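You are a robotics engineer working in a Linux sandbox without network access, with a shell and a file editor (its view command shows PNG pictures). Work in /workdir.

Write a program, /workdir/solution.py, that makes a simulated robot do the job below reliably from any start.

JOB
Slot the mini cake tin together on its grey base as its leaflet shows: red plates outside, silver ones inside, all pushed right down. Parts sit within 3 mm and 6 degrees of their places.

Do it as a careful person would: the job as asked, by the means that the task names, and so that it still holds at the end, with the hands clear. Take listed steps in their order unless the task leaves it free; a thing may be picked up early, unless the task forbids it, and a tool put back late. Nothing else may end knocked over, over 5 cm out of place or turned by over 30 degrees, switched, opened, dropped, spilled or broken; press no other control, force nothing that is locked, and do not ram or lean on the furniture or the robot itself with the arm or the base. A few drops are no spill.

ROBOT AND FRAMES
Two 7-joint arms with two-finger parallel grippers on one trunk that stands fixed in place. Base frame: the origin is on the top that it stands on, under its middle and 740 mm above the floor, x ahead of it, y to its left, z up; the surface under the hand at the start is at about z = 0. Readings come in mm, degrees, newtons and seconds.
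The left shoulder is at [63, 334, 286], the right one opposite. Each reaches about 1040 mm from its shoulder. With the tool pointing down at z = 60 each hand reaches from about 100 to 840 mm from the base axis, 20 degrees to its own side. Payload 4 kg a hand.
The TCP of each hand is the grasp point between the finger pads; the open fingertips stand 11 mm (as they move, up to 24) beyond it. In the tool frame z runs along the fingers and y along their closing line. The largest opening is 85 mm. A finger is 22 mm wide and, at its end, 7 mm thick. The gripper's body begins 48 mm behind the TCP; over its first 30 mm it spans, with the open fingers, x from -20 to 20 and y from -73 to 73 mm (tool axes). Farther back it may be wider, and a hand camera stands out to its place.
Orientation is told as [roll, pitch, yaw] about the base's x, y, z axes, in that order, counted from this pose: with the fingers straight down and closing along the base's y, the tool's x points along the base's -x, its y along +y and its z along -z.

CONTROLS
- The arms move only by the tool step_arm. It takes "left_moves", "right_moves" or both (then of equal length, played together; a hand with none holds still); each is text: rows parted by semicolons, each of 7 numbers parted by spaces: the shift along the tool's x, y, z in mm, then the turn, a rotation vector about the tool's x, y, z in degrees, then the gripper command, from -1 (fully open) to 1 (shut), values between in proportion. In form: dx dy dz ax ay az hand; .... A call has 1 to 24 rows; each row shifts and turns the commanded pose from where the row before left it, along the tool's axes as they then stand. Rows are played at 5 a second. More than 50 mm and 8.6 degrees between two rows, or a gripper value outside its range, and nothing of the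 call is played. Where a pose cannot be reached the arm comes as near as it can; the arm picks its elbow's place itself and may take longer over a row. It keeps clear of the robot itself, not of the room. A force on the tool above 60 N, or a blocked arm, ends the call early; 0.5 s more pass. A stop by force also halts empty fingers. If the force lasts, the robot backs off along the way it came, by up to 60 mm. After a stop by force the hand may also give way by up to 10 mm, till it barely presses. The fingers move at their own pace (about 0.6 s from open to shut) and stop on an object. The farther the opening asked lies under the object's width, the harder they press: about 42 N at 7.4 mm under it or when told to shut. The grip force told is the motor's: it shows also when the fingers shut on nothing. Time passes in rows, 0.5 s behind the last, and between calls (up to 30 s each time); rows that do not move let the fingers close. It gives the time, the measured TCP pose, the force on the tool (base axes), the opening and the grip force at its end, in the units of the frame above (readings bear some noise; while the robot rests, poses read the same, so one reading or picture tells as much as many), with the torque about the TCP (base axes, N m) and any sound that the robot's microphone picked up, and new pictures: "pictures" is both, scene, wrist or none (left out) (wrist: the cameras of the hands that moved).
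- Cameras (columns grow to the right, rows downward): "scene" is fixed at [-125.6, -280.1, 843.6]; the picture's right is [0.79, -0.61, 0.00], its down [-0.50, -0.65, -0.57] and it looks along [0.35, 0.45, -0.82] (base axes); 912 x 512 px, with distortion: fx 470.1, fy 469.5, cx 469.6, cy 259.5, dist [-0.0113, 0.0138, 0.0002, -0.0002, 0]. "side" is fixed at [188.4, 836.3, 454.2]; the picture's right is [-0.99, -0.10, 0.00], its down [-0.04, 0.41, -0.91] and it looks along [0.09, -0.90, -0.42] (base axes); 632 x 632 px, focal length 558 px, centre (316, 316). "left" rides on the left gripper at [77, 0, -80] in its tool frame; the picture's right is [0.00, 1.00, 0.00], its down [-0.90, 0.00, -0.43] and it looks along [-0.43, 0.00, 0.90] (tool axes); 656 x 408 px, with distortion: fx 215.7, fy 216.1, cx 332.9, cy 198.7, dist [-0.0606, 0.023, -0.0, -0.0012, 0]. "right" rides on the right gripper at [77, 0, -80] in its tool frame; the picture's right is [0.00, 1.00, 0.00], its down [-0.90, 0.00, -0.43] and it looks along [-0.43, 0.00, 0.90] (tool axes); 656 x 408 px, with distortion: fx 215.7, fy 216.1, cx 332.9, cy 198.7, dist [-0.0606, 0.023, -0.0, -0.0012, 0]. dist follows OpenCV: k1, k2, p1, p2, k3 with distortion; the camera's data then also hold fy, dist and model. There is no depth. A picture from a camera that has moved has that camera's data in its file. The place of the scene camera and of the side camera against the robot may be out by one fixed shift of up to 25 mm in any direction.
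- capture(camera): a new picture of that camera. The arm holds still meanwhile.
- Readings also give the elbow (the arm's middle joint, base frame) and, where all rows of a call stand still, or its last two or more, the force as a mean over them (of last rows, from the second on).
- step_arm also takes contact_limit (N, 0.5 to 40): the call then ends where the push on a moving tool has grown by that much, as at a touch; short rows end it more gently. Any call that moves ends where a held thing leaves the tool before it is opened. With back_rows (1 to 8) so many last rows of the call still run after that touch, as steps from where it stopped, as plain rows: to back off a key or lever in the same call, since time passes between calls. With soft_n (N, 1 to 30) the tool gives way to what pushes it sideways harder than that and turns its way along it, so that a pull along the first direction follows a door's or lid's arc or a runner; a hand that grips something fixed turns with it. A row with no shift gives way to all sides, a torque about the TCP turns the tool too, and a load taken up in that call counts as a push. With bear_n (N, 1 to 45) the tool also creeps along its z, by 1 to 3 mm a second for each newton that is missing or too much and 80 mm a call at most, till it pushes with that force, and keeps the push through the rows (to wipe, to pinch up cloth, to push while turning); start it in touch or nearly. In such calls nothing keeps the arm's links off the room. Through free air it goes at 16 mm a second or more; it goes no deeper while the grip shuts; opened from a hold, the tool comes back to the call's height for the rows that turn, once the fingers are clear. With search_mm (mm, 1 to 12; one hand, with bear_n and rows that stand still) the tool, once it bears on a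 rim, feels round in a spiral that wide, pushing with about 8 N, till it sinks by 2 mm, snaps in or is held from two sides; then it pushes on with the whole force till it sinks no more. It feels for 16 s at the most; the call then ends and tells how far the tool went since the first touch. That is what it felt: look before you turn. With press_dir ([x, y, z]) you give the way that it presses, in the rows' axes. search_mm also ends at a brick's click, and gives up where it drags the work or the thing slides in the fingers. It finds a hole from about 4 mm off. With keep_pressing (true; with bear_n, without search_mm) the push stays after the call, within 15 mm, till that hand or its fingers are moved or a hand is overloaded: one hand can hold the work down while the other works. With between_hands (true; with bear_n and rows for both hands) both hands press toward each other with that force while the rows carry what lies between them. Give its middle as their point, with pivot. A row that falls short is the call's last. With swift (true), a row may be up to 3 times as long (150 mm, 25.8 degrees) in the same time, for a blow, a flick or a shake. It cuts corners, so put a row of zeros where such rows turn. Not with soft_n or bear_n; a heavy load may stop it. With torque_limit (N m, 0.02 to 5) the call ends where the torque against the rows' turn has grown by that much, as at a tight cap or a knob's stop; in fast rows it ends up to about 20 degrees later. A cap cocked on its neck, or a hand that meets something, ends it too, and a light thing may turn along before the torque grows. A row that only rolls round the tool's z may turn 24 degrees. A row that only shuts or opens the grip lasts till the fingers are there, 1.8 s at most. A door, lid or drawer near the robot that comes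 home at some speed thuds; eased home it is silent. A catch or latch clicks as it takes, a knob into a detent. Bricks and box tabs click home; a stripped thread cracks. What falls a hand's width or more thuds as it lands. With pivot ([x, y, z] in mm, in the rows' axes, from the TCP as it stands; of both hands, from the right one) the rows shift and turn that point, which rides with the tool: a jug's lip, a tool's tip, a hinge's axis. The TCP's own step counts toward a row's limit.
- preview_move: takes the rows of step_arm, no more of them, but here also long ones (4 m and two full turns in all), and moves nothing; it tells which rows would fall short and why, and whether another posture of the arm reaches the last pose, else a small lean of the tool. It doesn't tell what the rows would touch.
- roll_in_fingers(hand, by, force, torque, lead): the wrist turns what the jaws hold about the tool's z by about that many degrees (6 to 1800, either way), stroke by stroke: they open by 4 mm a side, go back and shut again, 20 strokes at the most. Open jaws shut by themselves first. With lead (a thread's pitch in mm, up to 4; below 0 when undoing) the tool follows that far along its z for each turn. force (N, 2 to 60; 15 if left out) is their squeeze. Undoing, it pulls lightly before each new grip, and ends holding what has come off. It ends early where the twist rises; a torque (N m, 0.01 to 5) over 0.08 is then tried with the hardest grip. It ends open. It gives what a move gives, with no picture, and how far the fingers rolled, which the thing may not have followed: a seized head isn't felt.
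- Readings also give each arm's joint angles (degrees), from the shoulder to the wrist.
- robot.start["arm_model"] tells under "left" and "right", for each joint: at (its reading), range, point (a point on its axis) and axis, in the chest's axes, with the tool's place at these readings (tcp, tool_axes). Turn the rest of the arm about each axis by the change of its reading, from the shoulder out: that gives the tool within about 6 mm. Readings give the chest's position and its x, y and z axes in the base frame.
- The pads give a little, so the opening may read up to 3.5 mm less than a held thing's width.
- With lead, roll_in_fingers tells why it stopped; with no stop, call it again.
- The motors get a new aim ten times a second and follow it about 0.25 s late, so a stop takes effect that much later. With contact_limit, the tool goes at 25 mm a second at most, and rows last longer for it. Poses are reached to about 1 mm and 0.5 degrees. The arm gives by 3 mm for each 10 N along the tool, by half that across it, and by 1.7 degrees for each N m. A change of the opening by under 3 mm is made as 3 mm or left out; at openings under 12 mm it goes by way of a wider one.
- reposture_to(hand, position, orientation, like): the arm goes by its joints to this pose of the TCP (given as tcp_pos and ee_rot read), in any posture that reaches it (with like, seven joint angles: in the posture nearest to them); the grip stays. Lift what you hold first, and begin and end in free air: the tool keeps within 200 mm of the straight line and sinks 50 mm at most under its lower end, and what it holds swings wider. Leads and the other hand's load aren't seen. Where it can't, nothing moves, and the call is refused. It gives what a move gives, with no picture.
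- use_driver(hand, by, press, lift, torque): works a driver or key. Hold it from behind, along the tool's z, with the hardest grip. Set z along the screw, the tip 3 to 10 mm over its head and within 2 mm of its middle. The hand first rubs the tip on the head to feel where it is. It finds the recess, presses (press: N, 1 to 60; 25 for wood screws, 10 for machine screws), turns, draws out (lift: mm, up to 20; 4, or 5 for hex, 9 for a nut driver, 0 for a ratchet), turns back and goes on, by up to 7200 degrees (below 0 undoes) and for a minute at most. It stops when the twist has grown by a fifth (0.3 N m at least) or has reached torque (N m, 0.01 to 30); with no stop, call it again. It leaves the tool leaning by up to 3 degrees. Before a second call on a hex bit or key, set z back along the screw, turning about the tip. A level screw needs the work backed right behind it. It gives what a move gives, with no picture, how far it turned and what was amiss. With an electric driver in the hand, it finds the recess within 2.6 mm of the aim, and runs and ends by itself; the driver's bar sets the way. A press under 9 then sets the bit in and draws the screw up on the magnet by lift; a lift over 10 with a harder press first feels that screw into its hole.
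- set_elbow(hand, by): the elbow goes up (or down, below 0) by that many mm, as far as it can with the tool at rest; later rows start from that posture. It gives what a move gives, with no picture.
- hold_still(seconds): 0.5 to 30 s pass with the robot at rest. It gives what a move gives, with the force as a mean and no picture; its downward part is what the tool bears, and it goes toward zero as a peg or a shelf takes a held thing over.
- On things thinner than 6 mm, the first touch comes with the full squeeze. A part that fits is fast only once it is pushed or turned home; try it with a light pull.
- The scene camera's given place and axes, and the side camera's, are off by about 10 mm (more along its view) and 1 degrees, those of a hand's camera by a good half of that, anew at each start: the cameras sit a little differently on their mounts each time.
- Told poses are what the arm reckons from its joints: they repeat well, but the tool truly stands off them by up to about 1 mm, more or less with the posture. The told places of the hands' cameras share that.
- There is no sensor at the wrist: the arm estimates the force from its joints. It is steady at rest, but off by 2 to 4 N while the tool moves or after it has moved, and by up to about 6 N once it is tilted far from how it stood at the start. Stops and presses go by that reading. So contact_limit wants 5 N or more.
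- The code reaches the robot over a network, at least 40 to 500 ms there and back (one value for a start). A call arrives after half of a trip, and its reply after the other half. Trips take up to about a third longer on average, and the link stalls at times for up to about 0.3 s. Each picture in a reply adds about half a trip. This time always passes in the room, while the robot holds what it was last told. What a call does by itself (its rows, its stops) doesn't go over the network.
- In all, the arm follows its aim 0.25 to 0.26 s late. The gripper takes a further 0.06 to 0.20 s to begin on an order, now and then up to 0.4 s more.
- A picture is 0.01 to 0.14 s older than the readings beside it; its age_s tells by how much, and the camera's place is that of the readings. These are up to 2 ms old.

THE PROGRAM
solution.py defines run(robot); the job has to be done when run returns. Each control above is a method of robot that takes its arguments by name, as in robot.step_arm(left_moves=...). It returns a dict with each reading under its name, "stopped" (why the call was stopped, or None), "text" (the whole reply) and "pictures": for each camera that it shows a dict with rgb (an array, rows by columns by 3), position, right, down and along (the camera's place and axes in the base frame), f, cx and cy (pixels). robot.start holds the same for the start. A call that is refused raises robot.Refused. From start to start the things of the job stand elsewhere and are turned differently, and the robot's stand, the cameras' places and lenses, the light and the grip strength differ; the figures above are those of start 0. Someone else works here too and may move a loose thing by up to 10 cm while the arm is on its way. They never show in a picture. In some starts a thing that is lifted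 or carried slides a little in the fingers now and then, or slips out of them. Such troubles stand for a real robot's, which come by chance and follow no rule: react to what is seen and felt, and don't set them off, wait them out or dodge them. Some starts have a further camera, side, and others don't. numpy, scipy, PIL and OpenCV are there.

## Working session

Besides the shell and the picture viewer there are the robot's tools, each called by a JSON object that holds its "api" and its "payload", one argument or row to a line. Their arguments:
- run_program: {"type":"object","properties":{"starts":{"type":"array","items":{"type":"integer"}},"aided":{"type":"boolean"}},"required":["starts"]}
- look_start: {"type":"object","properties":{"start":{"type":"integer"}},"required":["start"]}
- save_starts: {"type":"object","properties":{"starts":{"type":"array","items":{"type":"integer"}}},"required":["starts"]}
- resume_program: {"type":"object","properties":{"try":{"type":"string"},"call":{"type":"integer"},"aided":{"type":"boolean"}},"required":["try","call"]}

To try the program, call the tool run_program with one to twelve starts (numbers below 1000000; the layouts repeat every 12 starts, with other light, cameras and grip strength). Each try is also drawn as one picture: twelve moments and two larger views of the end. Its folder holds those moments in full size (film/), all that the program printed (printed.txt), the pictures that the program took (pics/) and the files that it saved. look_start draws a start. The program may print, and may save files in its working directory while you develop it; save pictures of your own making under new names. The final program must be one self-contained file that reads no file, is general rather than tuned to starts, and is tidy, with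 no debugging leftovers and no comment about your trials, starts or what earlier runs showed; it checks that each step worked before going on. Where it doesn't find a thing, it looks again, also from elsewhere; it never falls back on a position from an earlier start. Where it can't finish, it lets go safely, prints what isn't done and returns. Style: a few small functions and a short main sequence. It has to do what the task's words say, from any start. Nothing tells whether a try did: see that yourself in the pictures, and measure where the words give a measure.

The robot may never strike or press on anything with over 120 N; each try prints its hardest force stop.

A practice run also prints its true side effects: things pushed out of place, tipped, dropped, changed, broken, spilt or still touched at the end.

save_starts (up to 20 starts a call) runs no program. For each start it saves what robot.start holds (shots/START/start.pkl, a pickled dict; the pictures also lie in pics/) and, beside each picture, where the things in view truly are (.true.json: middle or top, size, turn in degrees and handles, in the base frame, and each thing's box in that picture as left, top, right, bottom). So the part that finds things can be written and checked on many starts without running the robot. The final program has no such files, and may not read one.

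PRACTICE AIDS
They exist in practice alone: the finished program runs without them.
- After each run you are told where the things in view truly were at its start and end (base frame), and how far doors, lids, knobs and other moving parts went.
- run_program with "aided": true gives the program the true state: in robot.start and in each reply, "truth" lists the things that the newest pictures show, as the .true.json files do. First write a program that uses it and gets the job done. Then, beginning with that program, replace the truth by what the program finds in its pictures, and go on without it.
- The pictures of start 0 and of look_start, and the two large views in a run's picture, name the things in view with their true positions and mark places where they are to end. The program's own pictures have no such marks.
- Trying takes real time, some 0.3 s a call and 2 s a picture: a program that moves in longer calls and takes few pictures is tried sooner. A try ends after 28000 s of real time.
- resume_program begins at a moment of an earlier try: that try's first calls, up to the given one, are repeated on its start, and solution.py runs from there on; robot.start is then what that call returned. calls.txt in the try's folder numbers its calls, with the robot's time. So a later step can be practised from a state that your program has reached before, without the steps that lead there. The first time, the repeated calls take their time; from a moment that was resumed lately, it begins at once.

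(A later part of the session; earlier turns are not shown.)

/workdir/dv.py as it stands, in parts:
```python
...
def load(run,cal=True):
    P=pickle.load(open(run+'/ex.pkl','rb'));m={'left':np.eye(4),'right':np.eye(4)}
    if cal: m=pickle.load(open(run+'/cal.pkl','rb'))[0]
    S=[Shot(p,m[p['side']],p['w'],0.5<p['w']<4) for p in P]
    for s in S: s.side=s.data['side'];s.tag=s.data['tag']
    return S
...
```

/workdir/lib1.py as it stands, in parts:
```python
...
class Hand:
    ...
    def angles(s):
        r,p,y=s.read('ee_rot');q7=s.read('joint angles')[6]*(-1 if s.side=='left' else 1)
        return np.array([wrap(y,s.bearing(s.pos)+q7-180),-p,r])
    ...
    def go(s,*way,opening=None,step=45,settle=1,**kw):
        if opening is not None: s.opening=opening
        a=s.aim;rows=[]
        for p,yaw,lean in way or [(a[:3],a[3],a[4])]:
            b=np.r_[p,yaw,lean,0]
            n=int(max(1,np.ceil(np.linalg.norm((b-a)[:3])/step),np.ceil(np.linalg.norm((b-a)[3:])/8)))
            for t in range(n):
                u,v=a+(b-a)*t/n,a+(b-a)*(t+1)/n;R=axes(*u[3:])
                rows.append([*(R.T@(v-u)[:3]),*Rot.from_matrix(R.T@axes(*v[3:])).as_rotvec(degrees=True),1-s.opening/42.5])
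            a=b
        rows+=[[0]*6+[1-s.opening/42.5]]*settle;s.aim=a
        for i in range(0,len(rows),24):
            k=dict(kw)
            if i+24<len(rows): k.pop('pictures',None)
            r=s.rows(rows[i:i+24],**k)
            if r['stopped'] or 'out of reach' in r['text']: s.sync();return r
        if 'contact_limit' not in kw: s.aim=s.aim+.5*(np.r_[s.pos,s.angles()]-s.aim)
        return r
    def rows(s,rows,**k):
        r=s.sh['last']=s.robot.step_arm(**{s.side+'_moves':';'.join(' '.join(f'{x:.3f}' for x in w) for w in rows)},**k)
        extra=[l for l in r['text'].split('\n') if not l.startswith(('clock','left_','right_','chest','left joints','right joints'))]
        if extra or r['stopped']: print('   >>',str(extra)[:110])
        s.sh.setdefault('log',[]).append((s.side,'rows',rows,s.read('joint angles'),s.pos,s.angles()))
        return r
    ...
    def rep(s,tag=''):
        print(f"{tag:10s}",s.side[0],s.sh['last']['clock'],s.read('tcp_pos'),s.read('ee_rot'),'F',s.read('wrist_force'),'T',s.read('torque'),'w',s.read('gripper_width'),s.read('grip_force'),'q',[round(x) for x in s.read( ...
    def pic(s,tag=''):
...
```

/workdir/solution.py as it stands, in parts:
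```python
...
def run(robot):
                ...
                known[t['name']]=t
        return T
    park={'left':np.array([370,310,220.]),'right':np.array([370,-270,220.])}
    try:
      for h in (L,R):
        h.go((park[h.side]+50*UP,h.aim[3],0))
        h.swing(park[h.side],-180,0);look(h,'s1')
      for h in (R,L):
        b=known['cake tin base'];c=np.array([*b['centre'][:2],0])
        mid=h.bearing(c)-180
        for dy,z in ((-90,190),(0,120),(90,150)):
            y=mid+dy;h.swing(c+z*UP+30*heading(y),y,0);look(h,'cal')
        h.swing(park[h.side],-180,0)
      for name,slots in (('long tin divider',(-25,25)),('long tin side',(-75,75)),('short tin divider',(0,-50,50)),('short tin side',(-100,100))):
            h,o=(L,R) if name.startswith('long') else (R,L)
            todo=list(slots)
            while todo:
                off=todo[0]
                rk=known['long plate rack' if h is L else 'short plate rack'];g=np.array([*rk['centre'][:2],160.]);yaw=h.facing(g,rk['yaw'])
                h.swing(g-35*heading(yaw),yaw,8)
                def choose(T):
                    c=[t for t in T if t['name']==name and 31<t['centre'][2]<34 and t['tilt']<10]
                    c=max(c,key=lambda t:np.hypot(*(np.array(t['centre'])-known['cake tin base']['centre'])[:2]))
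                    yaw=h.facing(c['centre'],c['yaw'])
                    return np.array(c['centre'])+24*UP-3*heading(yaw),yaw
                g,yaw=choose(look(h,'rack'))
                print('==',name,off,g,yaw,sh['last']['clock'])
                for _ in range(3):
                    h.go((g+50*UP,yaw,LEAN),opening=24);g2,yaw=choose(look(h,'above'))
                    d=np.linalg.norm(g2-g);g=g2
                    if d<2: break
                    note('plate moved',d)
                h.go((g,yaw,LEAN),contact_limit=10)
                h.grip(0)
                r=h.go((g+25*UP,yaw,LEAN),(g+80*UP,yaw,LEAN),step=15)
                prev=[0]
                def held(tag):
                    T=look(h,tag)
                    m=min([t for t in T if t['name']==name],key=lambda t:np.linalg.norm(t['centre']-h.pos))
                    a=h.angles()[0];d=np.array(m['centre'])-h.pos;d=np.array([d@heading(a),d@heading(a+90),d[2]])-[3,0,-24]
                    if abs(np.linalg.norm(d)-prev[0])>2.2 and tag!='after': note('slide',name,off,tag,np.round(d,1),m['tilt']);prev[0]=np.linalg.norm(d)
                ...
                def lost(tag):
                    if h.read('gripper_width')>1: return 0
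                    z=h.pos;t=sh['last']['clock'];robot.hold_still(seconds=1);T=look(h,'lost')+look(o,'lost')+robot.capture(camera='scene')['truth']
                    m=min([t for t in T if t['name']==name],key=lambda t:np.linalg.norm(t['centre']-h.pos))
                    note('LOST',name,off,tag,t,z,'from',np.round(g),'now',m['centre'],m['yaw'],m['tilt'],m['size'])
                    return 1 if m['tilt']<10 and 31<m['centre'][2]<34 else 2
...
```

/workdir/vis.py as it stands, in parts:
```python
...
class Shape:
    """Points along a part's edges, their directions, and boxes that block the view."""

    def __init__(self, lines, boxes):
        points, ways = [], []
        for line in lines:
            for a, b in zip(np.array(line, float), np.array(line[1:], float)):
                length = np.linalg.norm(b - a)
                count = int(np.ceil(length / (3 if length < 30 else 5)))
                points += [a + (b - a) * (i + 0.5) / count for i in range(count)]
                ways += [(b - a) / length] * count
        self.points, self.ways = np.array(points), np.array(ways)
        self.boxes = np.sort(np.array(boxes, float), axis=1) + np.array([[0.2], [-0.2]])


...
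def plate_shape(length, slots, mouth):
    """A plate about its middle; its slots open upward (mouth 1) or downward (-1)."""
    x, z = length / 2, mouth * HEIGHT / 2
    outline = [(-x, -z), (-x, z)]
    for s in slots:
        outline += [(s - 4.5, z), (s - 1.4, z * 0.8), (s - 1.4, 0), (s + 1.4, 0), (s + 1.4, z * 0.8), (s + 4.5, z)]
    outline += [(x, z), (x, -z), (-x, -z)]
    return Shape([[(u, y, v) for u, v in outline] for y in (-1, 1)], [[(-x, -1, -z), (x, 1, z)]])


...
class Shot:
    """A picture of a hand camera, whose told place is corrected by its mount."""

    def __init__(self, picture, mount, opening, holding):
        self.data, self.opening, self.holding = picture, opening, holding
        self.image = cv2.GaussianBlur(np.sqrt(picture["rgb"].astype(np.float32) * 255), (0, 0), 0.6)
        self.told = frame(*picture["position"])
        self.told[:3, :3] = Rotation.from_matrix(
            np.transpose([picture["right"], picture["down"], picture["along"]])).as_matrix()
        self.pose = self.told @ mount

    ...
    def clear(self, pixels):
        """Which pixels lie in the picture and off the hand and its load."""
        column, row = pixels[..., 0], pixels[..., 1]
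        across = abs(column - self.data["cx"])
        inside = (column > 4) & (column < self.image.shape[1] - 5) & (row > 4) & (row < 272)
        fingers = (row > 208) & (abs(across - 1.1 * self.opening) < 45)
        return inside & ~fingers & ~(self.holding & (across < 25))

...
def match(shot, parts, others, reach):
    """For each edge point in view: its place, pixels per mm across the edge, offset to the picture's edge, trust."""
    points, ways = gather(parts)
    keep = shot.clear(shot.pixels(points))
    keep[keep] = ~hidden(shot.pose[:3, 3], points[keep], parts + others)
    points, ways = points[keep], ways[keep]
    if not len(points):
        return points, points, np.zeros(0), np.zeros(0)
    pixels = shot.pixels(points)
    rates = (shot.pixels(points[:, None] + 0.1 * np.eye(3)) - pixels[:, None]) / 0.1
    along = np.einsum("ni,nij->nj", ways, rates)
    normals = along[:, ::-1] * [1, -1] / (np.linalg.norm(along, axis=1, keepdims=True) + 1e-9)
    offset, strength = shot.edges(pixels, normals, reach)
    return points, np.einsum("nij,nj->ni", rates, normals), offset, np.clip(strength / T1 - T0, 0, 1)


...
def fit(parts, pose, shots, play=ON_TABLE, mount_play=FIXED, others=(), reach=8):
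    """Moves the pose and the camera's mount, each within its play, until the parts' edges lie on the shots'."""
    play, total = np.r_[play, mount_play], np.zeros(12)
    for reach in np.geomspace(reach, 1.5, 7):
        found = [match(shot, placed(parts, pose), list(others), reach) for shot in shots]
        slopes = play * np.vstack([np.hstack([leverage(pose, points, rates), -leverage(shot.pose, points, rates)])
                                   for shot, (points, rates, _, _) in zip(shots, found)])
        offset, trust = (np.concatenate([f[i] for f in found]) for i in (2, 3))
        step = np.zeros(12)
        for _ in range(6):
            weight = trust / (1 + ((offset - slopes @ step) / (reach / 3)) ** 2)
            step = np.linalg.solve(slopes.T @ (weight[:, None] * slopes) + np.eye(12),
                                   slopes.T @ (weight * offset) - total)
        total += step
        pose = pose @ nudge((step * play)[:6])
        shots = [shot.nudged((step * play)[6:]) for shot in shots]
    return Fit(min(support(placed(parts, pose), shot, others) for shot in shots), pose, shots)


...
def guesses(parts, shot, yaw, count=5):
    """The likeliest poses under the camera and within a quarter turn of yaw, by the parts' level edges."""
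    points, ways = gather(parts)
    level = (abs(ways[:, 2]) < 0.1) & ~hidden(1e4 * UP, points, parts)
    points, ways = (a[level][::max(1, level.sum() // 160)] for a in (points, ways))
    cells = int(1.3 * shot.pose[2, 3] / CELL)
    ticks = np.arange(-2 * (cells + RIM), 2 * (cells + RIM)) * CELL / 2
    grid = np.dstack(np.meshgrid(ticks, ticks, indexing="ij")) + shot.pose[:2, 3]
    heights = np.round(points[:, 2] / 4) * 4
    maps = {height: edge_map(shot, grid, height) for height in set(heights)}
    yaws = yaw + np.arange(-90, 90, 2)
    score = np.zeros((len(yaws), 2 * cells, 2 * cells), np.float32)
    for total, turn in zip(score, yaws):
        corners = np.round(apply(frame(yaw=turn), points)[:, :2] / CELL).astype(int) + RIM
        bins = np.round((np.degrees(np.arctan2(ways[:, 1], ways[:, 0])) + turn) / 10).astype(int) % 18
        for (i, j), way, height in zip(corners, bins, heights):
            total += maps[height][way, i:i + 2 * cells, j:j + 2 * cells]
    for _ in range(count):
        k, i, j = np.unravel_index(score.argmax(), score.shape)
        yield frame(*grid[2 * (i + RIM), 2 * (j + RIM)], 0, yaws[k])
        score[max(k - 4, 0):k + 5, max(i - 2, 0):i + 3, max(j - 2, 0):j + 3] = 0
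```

```bash
cd /workdir; cat > main.py <<'E'
"""Slots the mini cake tin together on its base, by the hand cameras and by touch.

The base, the racks and the plates are found by fitting their edges to the pictures.
Lengths are in mm, angles in degrees, and poses are 4 x 4 matrices in the robot's base frame.
"""
import copy
from collections import namedtuple

import cv2
import numpy as np
from scipy.spatial.transform import Rotation

UP = np.array([0.0, 0.0, 1.0])
HEIGHT, BASE_FLOOR, RACK_FLOOR = 48, 4, 8
CARRY, LEAN, OPEN, TIP = 84, 15, 24, 26
TRIES = 4


class Trouble(Exception):
    """The job cannot go on."""


class Slipped(Exception):
    """The plate has left the fingers."""


# ---------------------------------------------------------------- geometry

def frame(x=0, y=0, z=0, yaw=0):
    return nudge([x, y, z, 0, 0, yaw])


def nudge(step):
    """The pose for a shift and a rotation vector."""
    pose = np.eye(4)
    pose[:3, :3] = Rotation.from_rotvec(step[3:], degrees=True).as_matrix()
    pose[:3, 3] = step[:3]
    return pose


def apply(pose, points):
    return points @ pose[:3, :3].T + pose[:3, 3]


def yaw_of(pose):
    return np.degrees(np.arctan2(pose[1, 0], pose[0, 0]))


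def heading(yaw):
    return frame(yaw=yaw)[:3, 0]


def wrap(angle, middle=0, span=360):
    return middle + (angle - middle + span / 2) % span - span / 2


def gap(a, b):
    """The most by which two poses differ over the length of a plate."""
    ends = np.array([[-120, 0, 0], [120, 0, 0]])
    return np.linalg.norm(apply(a, ends) - apply(b, ends), axis=1).max()


# ---------------------------------------------------------------- the parts

class Shape:
    """Points along a part's edges, their directions, and boxes that block the view."""

    def __init__(self, lines, boxes):
        points, ways = [], []
        for line in lines:
            for a, b in zip(np.array(line, float), np.array(line[1:], float)):
                length = np.linalg.norm(b - a)
                count = int(np.ceil(length / (3 if length < 30 else 5)))
                points += [a + (b - a) * (i + 0.5) / count for i in range(count)]
                ways += [(b - a) / length] * count
        self.points, self.ways = np.array(points), np.array(ways)
        self.boxes = np.sort(np.array(boxes, float), axis=1) + np.array([[0.2], [-0.2]])


def between(grooves, half):
    """The stretches of -half..half that are left between the mouths of grooves."""
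    cuts = [-half] + [groove + side * 4 for groove in grooves for side in (-1, 1)] + [half]
    return zip(cuts[::2], cuts[1::2])


def rectangle(x0, x1, y0, y1, z):
    return [(x0, y0, z), (x1, y0, z), (x1, y1, z), (x0, y1, z), (x0, y0, z)]


def base_shape():
    lines, boxes = [[(-111, y, BASE_FLOOR), (111, y, BASE_FLOOR)] for y in (-93, 93)], []
    for s in (-1, 1):
        lines.append([(s * 124.5, y, z) for y, z in ((-93, 0), (-93, 26), (93, 26), (93, 0))])
        lines += [[(s * 111, y, BASE_FLOOR), (s * 111, y, 22)] for y in (-93, 93)]
        boxes.append([(s * 123, -93, 0), (s * 124.5, 93, 26)])
        for a, b in between((-75, -25, 25, 75), 93):
            lines.append(rectangle(s * 111, s * 121, a, b, 22))
            boxes.append([(s * 111, a, 0), (s * 124.5, b, 22)])
    return Shape(lines, boxes)


def rack_shape(length, grooves):
    x, y = length / 2, max(grooves) + 16
    lines, boxes = [rectangle(-x, x, -y, y, RACK_FLOOR)], [[(-x, -y, 0), (x, y, RACK_FLOOR)]]
    for s in (-1, 1):
        for a, b in between(grooves, y):
            lines += [rectangle(s * (x - 18), s * (x - 2), a, b, z) for z in (RACK_FLOOR, 24)]
            boxes.append([(s * (x - 18), a, 0), (s * (x - 2), b, 24)])
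    return Shape(lines, boxes)


def plate_shape(length, slots, mouth):
    """A plate about its middle; its slots open upward (mouth 1) or downward (-1)."""
    x, z = length / 2, mouth * HEIGHT / 2
    outline = [(-x, -z), (-x, z)]
    for s in slots:
        outline += [(s - 4.5, z), (s - 1.4, z * 0.8), (s - 1.4, 0), (s + 1.4, 0), (s + 1.4, z * 0.8), (s + 4.5, z)]
    outline += [(x, z), (x, -z), (-x, -z)]
    return Shape([[(u, y, v) for u, v in outline] for y in (-1, 1)], [[(-x, -1, -z), (x, 1, z)]])


class Holder:
    """The base or a rack: its pose, and the shape and place of each plate that stands in it."""

    def __init__(self, name, shape):
        self.name, self.shape, self.pose, self.plates = name, shape, np.eye(4), {}

    def parts(self, without=None):
        return [(self.shape, np.eye(4))] + [part for key, part in self.plates.items() if key != without]


class Rack(Holder):
    def __init__(self, name, length, grooves, plate):
        super().__init__(f"rack of {name} plates", rack_shape(length, grooves))
        self.plate, self.places = plate, {y: frame(0, y, RACK_FLOOR + HEIGHT / 2) for y in grooves}
        self.plates = {y: (plate, place) for y, place in self.places.items()}


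Step = namedtuple("Step", "name colour seat")


def leaflet():
    """Each rack, with the steps for its plates in the leaflet's order."""
    def steps(size, yaw, silver, red):
        return [Step(f"{size} {colour} plate at {offset} mm", colour,
                     frame(yaw=yaw) @ frame(0, offset, BASE_FLOOR + HEIGHT / 2))
                for colour, offsets in (("silver", silver), ("red", red)) for offset in offsets]

    long = Rack("long", 130, (-51, -17, 17, 51), plate_shape(240, (-100, -50, 0, 50, 100), 1))
    short = Rack("short", 120, (-68, -34, 0, 34, 68), plate_shape(174, (-75, -25, 25, 75), -1))
    return {long: steps("long", 0, (-25, 25), (-75, 75)), short: steps("short", 90, (0, -50, 50), (-100, 100))}


# ---------------------------------------------------------------- fitting edges to pictures

class Shot:
    """A picture of a hand camera, whose told place is corrected by its mount."""

    def __init__(self, picture, mount, opening, loaded):
        self.data, self.opening, self.loaded = picture, opening, loaded
        self.image = cv2.GaussianBlur(np.sqrt(picture["rgb"].astype(np.float32) * 255), (0, 0), 0.6)
        self.told = frame(*picture["position"])
        self.told[:3, :3] = Rotation.from_matrix(
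            np.transpose([picture["right"], picture["down"], picture["along"]])).as_matrix()
        self.pose = self.told @ mount

    def nudged(self, step):
        shot = copy.copy(self)
        shot.pose = self.pose @ nudge(step)
        return shot

    def pixels(self, points):
        d, local = self.data, apply(np.linalg.inv(self.pose), points)
        x, y = np.moveaxis(local[..., :2] / np.maximum(local[..., 2:], 1), -1, 0)
        k1, k2, p1, p2, k3 = d["dist"]
        r = x * x + y * y
        gain = 1 + r * (k1 + r * (k2 + r * k3))
        return np.stack([d["f"] * (x * gain + 2 * p1 * x * y + p2 * (r + 2 * x * x)) + d["cx"] - 0.5,
                         d["fy"] * (y * gain + 2 * p2 * x * y + p1 * (r + 2 * y * y)) + d["cy"] - 0.5],
                        -1).clip(-9, 9999)

    def colours(self, pixels):
        return cv2.remap(self.image, pixels.astype(np.float32), None, cv2.INTER_CUBIC)

    def clear(self, pixels):
        """Which pixels lie in the picture and off the hand and its load."""
        column, row = pixels[..., 0], pixels[..., 1]
        across = abs(column - self.data["cx"])
        inside = (column > 4) & (column < self.image.shape[1] - 5) & (row > 4) & (row < 272)
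        fingers = (row > 208) & (abs(across - 1.1 * self.opening) < 45)
        return inside & ~fingers & ~(self.loaded & (across < 25))

    def edges(self, pixels, normals, reach):
        """The offset along each normal to the best edge across it within reach, and the trust in that edge."""
        steps = np.arange(-reach - 1, reach + 1.1, 0.5)
        line = pixels[:, None] + steps[:, None] * normals[:, None]
        lanes = [self.colours(line + k * (normals[:, ::-1] * [1, -1])[:, None]) for k in (-1.2, 0, 1.2)]
        colour = np.mean(lanes, axis=0)
        slope = np.linalg.norm(colour[:, 2:] - colour[:, :-2], axis=2)
        before, here, after, steps = slope[:, :-2], slope[:, 1:-1], slope[:, 2:], steps[2:-2]
        skew = np.linalg.norm(lanes[2] - lanes[0], axis=2)[:, 2:-2]
        strength = ((here >= before) & (here > after)) * np.maximum(here - skew, 0)
        best = np.arange(len(pixels)), (strength * np.exp(-1.7 * (steps / reach) ** 2)).argmax(1)
        a, b, c = before[best], here[best], after[best]
        fine = np.clip(0.25 * (a - c) / np.minimum(a - 2 * b + c, -1e-6), -0.25, 0.25)
        return steps[best[1]] + fine, np.clip(strength[best] / 3 - 0.3, 0, 1)


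def placed(parts, pose):
    return [(shape, pose @ within) for shape, within in parts]


def gather(parts):
    """The edge points and directions of (shape, pose) pairs in their common frame."""
    return (np.concatenate([apply(pose, shape.points) for shape, pose in parts]),
            np.concatenate([shape.ways @ pose[:3, :3].T for shape, pose in parts]))


def hidden(eye, points, parts):
    blocked = np.zeros(len(points), bool)
    for shape, pose in parts:
        back = np.linalg.inv(pose)
        start = apply(back, eye)
        ray = (apply(back, points) - start + 1e-9)[:, None]
        low, high = (shape.boxes[:, 0] - start) / ray, (shape.boxes[:, 1] - start) / ray
        enter, leave = np.minimum(low, high).max(2), np.maximum(low, high).min(2)
        blocked |= ((enter < leave) & (enter < 1) & (leave > 0)).any(1)
    return blocked


Match = namedtuple("Match", "points rates offset trust")


def match(shot, parts, others, reach):
    """For each edge point in view: pixels per mm across its edge, and the offset to the picture's edge."""
    points, ways = gather(parts)
    keep = shot.clear(shot.pixels(points))
    keep[keep] = ~hidden(shot.pose[:3, 3], points[keep], [*parts, *others])
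    points, ways = points[keep], ways[keep]
    if not len(points):
        return Match(points, points, np.zeros(0), np.zeros(0))
    pixels = shot.pixels(points)
    rates = (shot.pixels(points[:, None] + 0.1 * np.eye(3)) - pixels[:, None]) / 0.1
    along = np.einsum("ni,nij->nj", ways, rates)
    normals = along[:, ::-1] * [1, -1] / (np.linalg.norm(along, axis=1, keepdims=True) + 1e-9)
    return Match(points, np.einsum("nij,nj->ni", rates, normals), *shot.edges(pixels, normals, reach))


def leverage(pose, found):
    """Pixels by which the edges shift for each mm and degree of a nudge of this pose."""
    turn = np.radians(np.cross(found.points - pose[:3, 3], found.rates))
    return np.hstack([found.rates @ pose[:3, :3], turn @ pose[:3, :3]])


FIXED = np.zeros(6)
ON_TABLE = np.array([20, 20, 0, 0, 0, 10])
IN_GROOVE = np.array([3, 0.3, 0.3, 0.7, 0.1, 0.2])
LOOSE_MOUNT = np.array([5, 5, 5, 0.7, 0.7, 0.7])
Fit = namedtuple("Fit", "evidence share pose shots")


def judge(parts, pose, shots, others):
    """Rates a pose by the edge points borne out beyond chance, and by their share in the worst shot."""
    found = [match(shot, placed(parts, pose), others, 3) for shot in shots]
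    borne_out = np.array([(f.trust * (abs(f.offset) < 1)).sum() for f in found])
    in_view = np.array([len(f.offset) for f in found])
    share = borne_out / (in_view + 0.05 * len(gather(parts)[0]))
    return Fit((borne_out - 0.2 * in_view).sum(), share.min(), pose, shots)


def fit(parts, pose, shots, play=ON_TABLE, mount_play=FIXED, others=(), first_reach=8):
    """Moves the pose and the camera's mount, each within its play, until the parts' edges lie on the shots'."""
    play, total = np.r_[play, mount_play], np.zeros(12)
    for reach in np.geomspace(first_reach, 1.5, 7):
        found = [match(shot, placed(parts, pose), others, reach) for shot in shots]
        slopes = play * np.vstack([np.hstack([leverage(pose, f), -leverage(shot.pose, f)])
                                   for shot, f in zip(shots, found)])
        offset, trust = np.concatenate([f.offset for f in found]), np.concatenate([f.trust for f in found])
        step = np.zeros(12)
        for _ in range(6):
            weight = trust / (1 + ((offset - slopes @ step) / (reach / 3)) ** 2)
            step = np.linalg.solve(slopes.T @ (weight[:, None] * slopes) + np.eye(12),
                                   slopes.T @ (weight * offset) - total)
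        total += step
        pose = pose @ nudge((step * play)[:6])
        shots = [shot.nudged((step * play)[6:]) for shot in shots]
    return judge(parts, pose, shots, others)


def best(fits):
    return max(fits, key=lambda found: found.evidence)


def edge_map(shot, grid, height):
    """How far edges at this height stand out from the clutter, for 18 directions and every second grid point."""
    pixels = shot.pixels(np.dstack([grid, np.full(grid.shape[:2], height)]))
    plan = shot.colours(pixels)
    gx, gy = cv2.Sobel(plan, -1, 0, 1) / 8, cv2.Sobel(plan, -1, 1, 0) / 8
    xx, yy, xy = (gx * gx).sum(2), (gy * gy).sum(2), (gx * gy).sum(2)
    size = np.sqrt(xx + yy)
    size = shot.clear(pixels) * size / (size + 5)
    bins = np.round(np.arctan2(-2 * xy, yy - xx) / np.radians(20)).astype(np.int8)
    layers = [cv2.dilate(size * (abs((bins - i + 9) % 18 - 9) <= 1), np.ones((3, 3)))[::2, ::2] for i in range(18)]
    return [layer - cv2.blur(layer, (11, 11)) for layer in layers]


def guesses(parts, shot, yaw, count=5, cell=4, rim=42):
    """The likeliest poses under the camera and within a quarter turn of yaw, by the parts' level edges."""
    points, ways = gather(parts)
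    level = (abs(ways[:, 2]) < 0.1) & ~hidden(1e4 * UP, points, parts)
    points, ways = (a[level][::max(1, level.sum() // 160)] for a in (points, ways))
    size = int(2.6 * shot.pose[2, 3] / cell)
    ticks = np.arange(-size - 2 * rim, size + 2 * rim) * cell / 2
    grid = np.dstack(np.meshgrid(ticks, ticks, indexing="ij")) + shot.pose[:2, 3]
    heights = np.round(points[:, 2] / cell) * cell
    maps = {height: edge_map(shot, grid, height) for height in set(heights)}
    yaws = yaw + np.arange(-90, 90, 2)
    score = np.zeros((len(yaws), size, size), np.float32)
    for total, turn in zip(score, yaws):
        corners = np.round(apply(frame(yaw=turn), points)[:, :2] / cell).astype(int) + rim
        bins = np.round((np.degrees(np.arctan2(ways[:, 1], ways[:, 0])) + turn) / 10).astype(int) % 18
        for (i, j), way, height in zip(corners, bins, heights):
            total += maps[height][way][i:i + size, j:j + size]
    for _ in range(count):
        k, i, j = np.unravel_index(score.argmax(), score.shape)
        yield frame(*grid[2 * (i + rim), 2 * (j + rim)], 0, yaws[k])
        score[max(k - 4, 0):k + 5, max(i - 2, 0):i + 3, max(j - 2, 0):j + 3] = 0


def search(holder, shot, mount_play=FIXED):
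    """The holder's best fit anywhere in the shot."""
    starts = [holder.pose, *guesses(holder.parts(), shot, yaw_of(holder.pose))]
    return best(fit(holder.parts(), start, [shot], mount_play=mount_play) for start in starts)


def plate_at(shot, holder, key, plate, place):
    """The exact place of the plate that stands at about this place in the holder, or None."""
    others = placed(holder.parts(without=key), holder.pose)
    found = fit([(plate, np.eye(4))], holder.pose @ place, [shot], IN_GROOVE, others=others)
    return np.linalg.inv(holder.pose) @ found.pose if found.share > 0.25 else None


def colour_of(shot, plate):
    """Tells red from silver by the plate's top edge, since silver faces mirror their neighbours."""
    pixels = shot.pixels(apply(plate, np.linspace([-80, 0, HEIGHT / 2], [80, 0, HEIGHT / 2], 60)))
    red, green, _ = shot.colours(pixels[None])[0].T
    return np.median(((red - green) / (red + green + 1))[shot.clear(pixels)])


# ---------------------------------------------------------------- moving

def tool_axes(aim):
    yaw, lean, roll = aim[3:]
    return Rotation.from_euler("xyz", [roll, -lean, yaw], degrees=True).as_matrix() @ np.diag([-1, 1, -1])


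class Hand:
    """One arm. Its aim, the commanded pose, is the TCP's x, y and z with the tool's yaw, lean and roll."""

    def __init__(self, robot, side):
        self.robot, self.side, self.reply = robot, side, robot.start
        self.outward = 1 if side == "left" else -1
        self.mount, self.mount_play = np.eye(4), LOOSE_MOUNT
        self.opening, self.loaded, self.aim = OPEN, False, np.zeros(6)
        self.aim = self.measured()

    def read(self, name):
        return self.reply[f"{self.side}_{name}"]

    def measured(self):
        roll, pitch, yaw = self.read("ee_rot")
        return np.r_[self.read("tcp_pos"), wrap(yaw, self.aim[3]), -pitch, roll]

    def holds_plate(self):
        return 1 < self.read("gripper_width") < 4

    def inward(self, point):
        """The yaw at which the camera looks from the point toward the shoulder, midway in the wrist's range."""
        return np.degrees(np.arctan2(point[1] - 334 * self.outward, point[0] - 63)) - 180

    def over(self, plate, rise):
        """The aim at which the pads are this far above their hold on the middle of a plate."""
        inward = self.inward(plate[:3, 3])
        yaw = wrap(yaw_of(plate), np.clip(self.aim[3], inward - 5, inward + 5), 180)
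        return np.r_[plate[:3, 3] + (HEIGHT / 2 + rise) * UP - 3 * heading(yaw), yaw, LEAN, 0]

    def take_in(self, reply, touch=None):
        """Checks the reply to a move. True if the move ended at a touch that it was feeling for."""
        self.reply = reply
        short = reply["stopped"] or ("out of reach" in reply["text"] and "a pose was out of reach")
        if short:
            self.aim = self.measured()
        if self.loaded and not self.holds_plate():
            self.loaded = False
            raise Slipped
        if short and not touch:
            raise Trouble(f"the {self.side} arm stopped: {short}")
        return bool(short)

    def go(self, aim, step=45, touch=None):
        """Moves straight to the aim. With touch, it stops at that force and tells whether it did."""
        way = aim - self.aim
        count = int(np.ceil(max(np.linalg.norm(way[:3]) / step, np.linalg.norm(way[3:]) / 8, 1)))
        path = [*np.linspace(self.aim, aim, count + 1), aim]
        rows = [[*tool_axes(a).T @ (b - a)[:3],
                 *Rotation.from_matrix(tool_axes(a).T @ tool_axes(b)).as_rotvec(degrees=True),
                 1 - self.opening / 42.5] for a, b in zip(path, path[1:])]
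        self.aim = aim
        for first in range(0, len(rows), 24):
            moves = ";".join(" ".join(f"{number:.3f}" for number in row) for row in rows[first:first + 24])
            limit = {"contact_limit": touch} if touch else {}
            if self.take_in(self.robot.step_arm(**{f"{self.side}_moves": moves}, **limit), touch):
                return True
        if not touch:
            self.aim = (aim + self.measured()) / 2
        return False

    def grip(self, opening):
        self.opening, self.loaded = opening, False
        self.take_in(self.robot.step_arm(**{f"{self.side}_moves": f"0 0 0 0 0 0 {1 - opening / 42.5:.3f}"}))
        self.loaded = opening == 0 and self.holds_plate()

    def rise(self, step=45):
        """Goes straight up until a held plate is clear of all that stands on the table."""
        self.go(np.r_[self.aim[:2], max(self.aim[2], RACK_FLOOR + HEIGHT + CARRY), self.aim[3:]], step)

    def travel(self, aim):
        """Goes to an aim in free air: straight if loaded, else by the joints into a well-centred posture."""
        if self.loaded:
            self.go(aim)
            return
        inward, self.aim = self.inward(aim), aim
        like = [-self.outward * (inward + 180), 25, 0, 110, 0, 60, -self.outward * (aim[3] - inward)]
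        self.take_in(self.robot.reposture_to(hand=self.side, position=aim[:3].tolist(), like=np.array(like).tolist(),
                                             orientation=[0, -float(aim[4]), float(wrap(aim[3]))]))

    def lookout(self, x, y, z):
        return np.array([x, y * self.outward, z, -180.0, 0, 0])

    def park(self):
        self.rise()
        aim = self.lookout(*PARK)
        self.go(np.r_[aim[:3], self.aim[3:]])
        self.travel(aim)

    def look(self):
        picture = self.robot.capture(camera=self.side)["pictures"][self.side]
        return Shot(picture, self.mount, self.read("gripper_width"), self.loaded)


# ---------------------------------------------------------------- the job

PARK = (320, 370, 290)
LOOKOUTS = ((320, 200, 250), (300, 20, 250), (260, 300, 250), (380, 150, 290))
MOUNT_VIEWS = ((-90, 0, 190), (0, 90, 150), (0, -90, 150), (90, 0, 130))


def locate(hand, holder):
    """Finds the holder from where the hand is, else from one lookout after another; gives the shot."""
    for lookout in (None, *LOOKOUTS):
        if lookout:
            hand.travel(hand.lookout(*lookout))
        shot = hand.look()
        found = search(holder, shot, hand.mount_play)
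        if found.share > 0.35:
            holder.pose = found.pose
            return shot
    raise Trouble(f"the {holder.name} was not found")


def calibrate(hand, tin):
    """Learns how the hand's camera sits on its mount, from views of the base from several sides."""
    scatter = np.random.default_rng(0).normal
    for _ in range(TRIES):
        locate(hand, tin)
        middle, shots = tin.pose[:3, 3], []
        for turn, aside, height in MOUNT_VIEWS:
            yaw = hand.inward(middle) + turn
            hand.travel(np.r_[middle + aside * heading(yaw + 90) + height * UP, yaw, 0, 0])
            shots.append(hand.look())
        found = best(fit(tin.parts(), tin.pose @ frame(*scatter(0, 7, 2)), [shot.nudged(step) for shot in shots],
                         mount_play=LOOSE_MOUNT, first_reach=16) for step in scatter(0, LOOSE_MOUNT / 2, (20, 6)))
        found = fit(tin.parts(), found.pose, found.shots, mount_play=LOOSE_MOUNT, first_reach=3)
        hand.park()
        if found.share > 0.65:
            hand.mount, hand.mount_play = np.linalg.inv(found.shots[0].told) @ found.shots[0].pose, FIXED
            tin.pose = found.pose
            return
    raise Trouble(f"the views of the {hand.side} camera do not agree")


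def approach(hand, holder, place):
    """Brings the hand over a place of the holder and looks, until the holder is seen to have stayed put."""
    for _ in range(TRIES + 1):
        expected = holder.pose
        hand.travel(hand.over(holder.pose @ place, CARRY))
        station = hand.aim
        shot = locate(hand, holder)
        if gap(expected, holder.pose) < 6 and hand.aim is station:
            hand.go(hand.over(holder.pose @ place, CARRY))
            return shot
    raise Trouble(f"the {holder.name} does not show in one place")


def side_view(holder, toward):
    """A place beside the holder's middle, from where its plates do not show edge-on."""
    side = np.sign(apply(np.linalg.inv(holder.pose), toward)[1])
    return frame(0, 110 * side, RACK_FLOOR + HEIGHT / 2)


def choose(hand, rack, tin, colour, count):
    """Looks which plates stand in the rack, and gives the groove of one of this colour."""
    shot = approach(hand, rack, side_view(rack, tin.pose[:3, 3]))
    places = {y: plate_at(shot, rack, y, rack.plate, place) for y, place in rack.places.items()}
    rack.plates = {y: (rack.plate, place) for y, place in places.items() if place is not None}
    if len(rack.plates) < count:
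        raise Trouble(f"a plate is missing from the {rack.name}")
    redness = {y: colour_of(shot, rack.pose @ place) for y, (_, place) in rack.plates.items()}
    return (max if colour == "red" else min)(redness, key=redness.get)


def take(hand, rack, tin, colour, count):
    """Takes a plate of this colour out of the rack, which is to hold count plates."""
    for _ in range(TRIES):
        groove = choose(hand, rack, tin, colour, count)
        place = rack.plates[groove][1]
        approach(hand, rack, place)
        hand.go(hand.over(rack.pose @ place, 35))
        if not hand.go(hand.over(rack.pose @ place, 0), touch=10):
            hand.grip(0)
        if hand.loaded:
            del rack.plates[groove]
            hand.rise(step=15)
            return
        hand.grip(OPEN)
        hand.rise()
    raise Trouble(f"no {colour} plate could be gripped")


def insert(hand, tin, seat):
    """Lowers the held plate into its seat. It stops early if it has slid in the fingers, and earlier on a rim."""
    for _ in range(TRIES):
        approach(hand, tin, seat)
        touched = hand.go(hand.over(tin.pose @ seat, -6), step=10, touch=15)
        if touched and hand.measured()[2] < BASE_FLOOR + HEIGHT + 16:
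            hand.grip(OPEN)
            return
        hand.rise(step=15)
    raise Trouble("a plate does not go into its slots")


def press(hand, plate):
    """Pushes a plate down with the end of one finger, and checks that its top is then at the right height."""
    spot = plate @ frame(0, 3.5)
    spot[:3, 3] -= 5 * heading(hand.over(plate, 0)[3])
    hand.go(hand.over(spot, TIP + 20))
    hand.grip(0)
    touched = hand.go(hand.over(spot, TIP - 7), step=5, touch=12)
    proud = hand.measured()[2] - hand.over(spot, TIP)[2]
    hand.rise()
    hand.grip(OPEN)
    if not touched or proud > 2.5:
        raise Trouble("a plate does not sit right down")


def set_plate(hand, rack, tin, step, count):
    for _ in range(TRIES):
        try:
            take(hand, rack, tin, step.colour, count)
            insert(hand, tin, step.seat)
            break
        except Slipped:
            hand.grip(OPEN)
            hand.rise()
            shot = approach(hand, tin, step.seat @ frame(0, 40))
            if plate_at(shot, tin, step.name, rack.plate, step.seat) is not None:
                approach(hand, tin, step.seat)
                break
    else:
        raise Trouble("the plates keep slipping out")
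    press(hand, tin.pose @ step.seat)
    tin.plates[step.name] = rack.plate, step.seat


def run(robot):
    hands = Hand(robot, "left"), Hand(robot, "right")
    tin, plan = Holder("base", base_shape()), leaflet()
    try:
        for hand in hands:
            hand.park()
        for hand in hands:
            calibrate(hand, tin)
        for rack, steps in plan.items():
            hand = max(hands, key=lambda hand: search(rack, hand.look()).share)
            locate(hand, rack)
            for done, step in enumerate(steps):
                set_plate(hand, rack, tin, step, len(steps) - done)
            hand.park()
    except (Trouble, robot.Refused) as trouble:
        print(f"Stopped: {trouble}.")
E
cat > hook.py <<'E'


# ======== dev hook (not part of the final program)
import pickle, time, traceback
_run = run
def run(robot):
    import sys
    G = globals(); log = open('log.txt', 'w'); pics = []; notes = []; known = {}; state = {'t': 0}
    def P(*a): print(f"{state['t']:6.1f}", *a, file=log); log.flush()
    def note(*a): notes.append(f"{state['t']:.0f}s " + ' '.join(str(x) for x in a)); P('!!', *a)
    np.set_printoptions(precision=1, suppress=True, linewidth=200)
    def wrapf(obj, name, after=None, before=None):
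        f = getattr(obj, name) if isinstance(obj, type) else obj[name]
        def g(*a, **k):
            if before: before(*a, **k)
            try: r = f(*a, **k)
            except Slipped:
                if name == 'take_in': note('SLIPPED at', a[0].measured()[:4])
                raise
            if after: after(r, *a, **k)
            return r
        if isinstance(obj, type): setattr(obj, name, g)
        else: obj[name] = g
    def terr(holder, pose):
        t = known.get({'base': 'cake tin base', 'rack of long plates': 'long plate rack', 'rack of short plates': 'short plate rack'}[holder.name])
        if not t: return ''
        d = np.linalg.inv(frame(*t['centre'][:2], 0, t['yaw'])) @ pose
        return np.array([d[0, 3], d[1, 3], wrap(yaw_of(d), 0, 180)])
    cap = robot.capture
    class R:
        start = robot.start; Refused = robot.Refused
        def __getattr__(s, n):
            f = getattr(robot, n)
            def g(**k):
                r = f(**k); state['t'] = r.get('clock', state['t'])
                for t in r.get('truth') or []: known[t['name']] = t
                if n == 'capture': state['truth'] = r.get('truth')
                extra = [l for l in r['text'].split('\n') if l and not l.startswith(('clock', 'left_', 'right_', 'chest', 'left joints', 'right joints'))]
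                if extra and n != 'capture': P('  >>', str(extra)[:170])
                return r
            return g
    def look(shot, hand):
        pics.append(dict(shot.data, side=hand.side, w=shot.opening, loaded=shot.loaded, mount=hand.mount, truth=state.get('truth'), t=state['t'], aim=hand.aim, tag=sys._getframe(3).f_code.co_name))
    wrapf(Hand, 'look', look)
    wrapf(Hand, 'take_in')
    qm = {'left': [], 'right': []}
    def go(r, hand, aim, step=45, touch=None):
        qm[hand.side].append(hand.read('joint angles'))
        if touch:
            P('touch', r, 'dz %.1f' % (hand.measured()[2] - aim[2]), 'F', hand.read('wrist_force'), 'dxy', (hand.measured() - aim)[:2])
            state.setdefault(touch, []).append(round(float(hand.measured()[2] - aim[2]), 1) if r else None)
    wrapf(Hand, 'go', go)
    def srch(f, holder, shot, *a):
        P('search', len(pics) - 1, holder.name, 'share %.2f ev %.0f' % (f.share, f.evidence), 'gap %.1f' % gap(f.pose, holder.pose), f.pose[:2, 3], '%.1f' % yaw_of(f.pose), terr(holder, f.pose))
        state.setdefault('share', []).append(f.share)
    wrapf(G, 'search', srch)
    wrapf(G, 'plate_at', lambda r, shot, holder, key, plate, place: P('  plate', key, None if r is None else (np.linalg.inv(place) @ r)[:3, 3], None if r is None else '%.2f' % colour_of(shot, holder.pose @ r)))
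    wrapf(G, 'calibrate', lambda r, hand, tin: P('CAL', hand.side, hand.mount[:3, 3], Rotation.from_matrix(hand.mount[:3, :3]).as_rotvec(degrees=True), terr(tin, tin.pose)))
    wrapf(G, 'set_plate', before=lambda hand, rack, tin, step, *a: P('=====', step.name))
    t0 = time.time()
    try: _run(R())
    except Exception: print(traceback.format_exc()[-900:])
    finally:
        pickle.dump(pics, open('ex.pkl', 'wb')); pickle.dump(qm, open('q.pkl', 'wb'))
        print('\n'.join(notes + [f"t={state['t']:.0f} real={time.time() - t0:.0f} pics={len(pics)} ins={state.get(15)} press={state.get(12)} grasp={[x for x in state.get(10, []) if x]}".replace(', ', ' ')]))
E
cat > mk.sh <<'E'
#!/bin/sh
cd /workdir; cat main.py hook.py > solution.py
E
chmod +x mk.sh; ./mk.sh; python -c "import solution"
```

```text
(no output)
```

{"api": "run_program", "payload": {
  "starts": [0],
  "aided": true
}}

```text
start 0: the program ran to its end; ended at 193 s after 93 calls; force stops 0; side effects: none; picture: runs/008_start0/film.png
truly, at the start (base frame, mm): cake tin base middle [293.0, 81.0, 13.0], turned -13.0 degrees; long tin side middle [258.0, 324.0, 32.0], turned 20.0 degrees; long tin divider middle [246.0, 356.0, 32.0], turned 20.0 degrees; long tin divider middle [281.0, 260.0, 32.0], turned 20.0 degrees; long tin side middle [269.0, 292.0, 32.0], turned 20.0 degrees; short tin side middle [267.0, -188.0, 32.0], turned -24.0 degrees; short tin divider middle [239.0, -250.0, 32.0], turned -24.0 degrees; short tin divider middle [281.0, -157.0, 32.0], turned -24.0 degrees; short tin divider middle [253.0, -219.0, 32.0], turned -24.0 degrees; short tin side middle [295.0, -126.0, 32.0], turned -24.0 degrees; mini cake tin leaflet middle [602.0, 195.0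, 133.0], turned -94.0 degrees; short plate rack middle [267.0, -188.0, 12.0], turned -24.0 degrees; long plate rack middle [263.0, 308.0, 12.0], turned 20.0 degrees; pusher middle [320.0, -345.0, 42.0], turned -90.0 degrees; push pop tube middle [230.0, -335.0, 33.0], turned -90.0 degrees; pusher middle [321.0, -416.0, 42.0], turned -90.0 degrees
truly, at the end (base frame, mm): cake tin base middle [293.0, 81.0, 13.0], turned -13.0 degrees; long tin side middle [275.0, 8.0, 28.0], turned -13.0 degrees; long tin divider middle [298.0, 105.0, 28.0], turned -13.0 degrees; long tin divider middle [287.0, 55.0, 28.0], turned -13.0 degrees; long tin side middle [269.0, 291.0, 32.0], turned 20.0 degrees; short tin side middle [267.0, -188.0, 32.0], turned -24.0 degrees; short tin divider middle [239.0, -250.0, 32.0], turned -24.0 degrees; short tin divider middle [281.0, -157.0, 32.0], turned -24.0 degrees; short tin divider middle [253.0, -219.0, 32.0], turned -24.0 degrees; short tin side middle [295.0, -126.0, 32.0], turned -24.0 degrees; pusher middle [320.0, -345.0, 42.0], turned -90.0 degrees; pusher middle [321.0, -416.0, 42.0], turned -90.0 degrees; short plate rack middle [267.0, -188.0, 12.0], turned -24.0 degrees; pusher block middle [320.0, -380.0, 16.0], turned -90.0 degrees; push pop tube middle [230.0, -335.0, 33.0], turned -90.0 degrees; push pop tube middle [230.0, -420.0, 33.0], turned -90.0 degrees
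Stopped: a plate does not sit right down.
t=193 real=173 pics=22 ins=[6.5 5.8 6.4] press=[5.9 6.2 None] grasp=[]
```

```bash
cd /workdir; cut -c1-170 runs/008_start0/log.txt
```

```text
  28.1 search 0 base share 0.82 ev 290 gap 320.6 [298.5  83.9] -12.4 [4.7 4.1 0.6]
  58.3 CAL left [ 1.9  4.4 -3.6] [0.4 0.3 0.6] [ 1.7 -1.7  0.3]
  58.3 search 5 base share 0.51 ev 126 gap 1.1 [295.2  79.5] -12.6 [ 2.5 -1.   0.4]
  93.8 CAL right [-0.4  0.6 -2.9] [-0.2  0.4  0. ] [-0.7 -0.5  0.4]
  93.8 search 10 rack of long plates share 0.50 ev 414 gap 433.8 [265.8 307.5] 19.9 [ 2.4 -1.5 -0.1]
  93.8 search 11 rack of long plates share 0.25 ev 99 gap 360.4 [ 265.6 -204.9] -24.8 [-173.  -482.8  -44.8]
  93.8 search 12 rack of long plates share 0.50 ev 409 gap 433.8 [265.8 307.6] 19.8 [ 2.5 -1.3 -0.2]
  93.8 ===== long silver plate at -25 mm
 102.4 search 13 rack of long plates share 0.63 ev 489 gap 0.4 [266.  307.4] 19.9 [ 2.6 -1.6 -0.1]
 104.5   plate -51 [-0. -0. -0.] 0.03
 104.5   plate -17 [0.1 0.1 0. ] 0.21
 104.5   plate 17 [0.4 0.1 0. ] 0.21
 104.5   plate 51 [ 0.2 -0.1  0. ] 0.03
 105.8 search 14 rack of long plates share 0.68 ev 555 gap 0.8 [265.2 307.5] 19.8 [ 1.9 -1.2 -0.2]
 111.2 touch False dz 0.4 F [0.4, -0.4, 1.2] dxy [0.3 0.3]
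 116.2 search 15 base share 0.76 ev 107 gap 2.6 [294.2  79. ] -12.7 [ 1.6 -1.6  0.3]
 122.3   >> ["stopped in row 11 (left hand): the force on the tool changed by as much as was asked; the commanded pose now lies on the row's line, as far along as the too
 122.3 touch True dz 6.5 F [0.4, 1.1, 0.8] dxy [0.1 0.5]
 128.1   >> ["stopped in row 7 (left hand): the force on the tool changed by as much as was asked; the commanded pose now lies on the row's line, as far along as the tool
 128.1 touch True dz 5.9 F [0.3, 1.2, 4.0] dxy [ 0.2 -1.2]
 130.5 ===== long silver plate at 25 mm
 132.2 search 16 rack of long plates share 0.65 ev 452 gap 0.4 [265.3 307.2] 19.8 [ 1.9 -1.6 -0.2]
 134.4   plate -51 None None
 134.4   plate -17 [0.3 0.  0.1] 0.22
 134.4   plate 17 [ 0.5  0.1 -0. ] 0.22
 134.4   plate 51 [ 0.3 -0.1  0.1] 0.03
 136.7 search 17 rack of long plates share 0.69 ev 472 gap 0.3 [265.6 307.3] 19.7 [ 2.2 -1.5 -0.3]
 142.3 touch False dz -0.3 F [-0.1, -2.8, -0.1] dxy [0.1 0.2]
 147.5 search 18 base share 0.62 ev 163 gap 0.8 [295.   79.1] -12.6 [ 2.3 -1.4  0.4]
 153.8   >> ["stopped in row 10 (left hand): the force on the tool changed by as much as was asked; the commanded pose now lies on the row's line, as far along as the too
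 153.8 touch True dz 5.8 F [0.1, 0.7, 0.6] dxy [-0.6 -0.1]
 159.3   >> ["stopped in row 7 (left hand): the force on the tool changed by as much as was asked; the commanded pose now lies on the row's line, as far along as the tool
 159.3 touch True dz 6.2 F [-1.5, -1.3, 3.3] dxy [ 0.6 -0.8]
 161.7 ===== long red plate at -75 mm
 163.3 search 19 rack of long plates share 0.68 ev 401 gap 0.8 [265.4 306.8] 19.8 [ 2.2 -1.  -0.2]
 165.2   plate -51 None None
 165.2   plate -17 [0.1 0.1 0.1] 0.22
 165.2   plate 17 [ 0.5  0.1 -0.1] 0.22
 165.2   plate 51 None None
 167.4 search 20 rack of long plates share 0.68 ev 415 gap 0.7 [265.9 307.1] 19.9 [ 2.8 -0.9 -0.1]
 172.7 touch False dz 0.5 F [0.4, -0.5, -0.1] dxy [-0.3  0.1]
 178.3 search 21 base share 0.64 ev 281 gap 0.6 [294.4  79.2] -12.6 [ 1.8 -1.4  0.4]
 184.8   >> ["stopped in row 11 (left hand): the force on the tool changed by as much as was asked; the commanded pose now lies on the row's line, as far along as the too
 184.8 touch True dz 6.4 F [-0.7, -1.0, -1.3] dxy [-1.2 -0.1]
 190.1 touch False dz 4.7 F [-1.9, -0.2, 9.7] dxy [ 0.5 -0.9]
```

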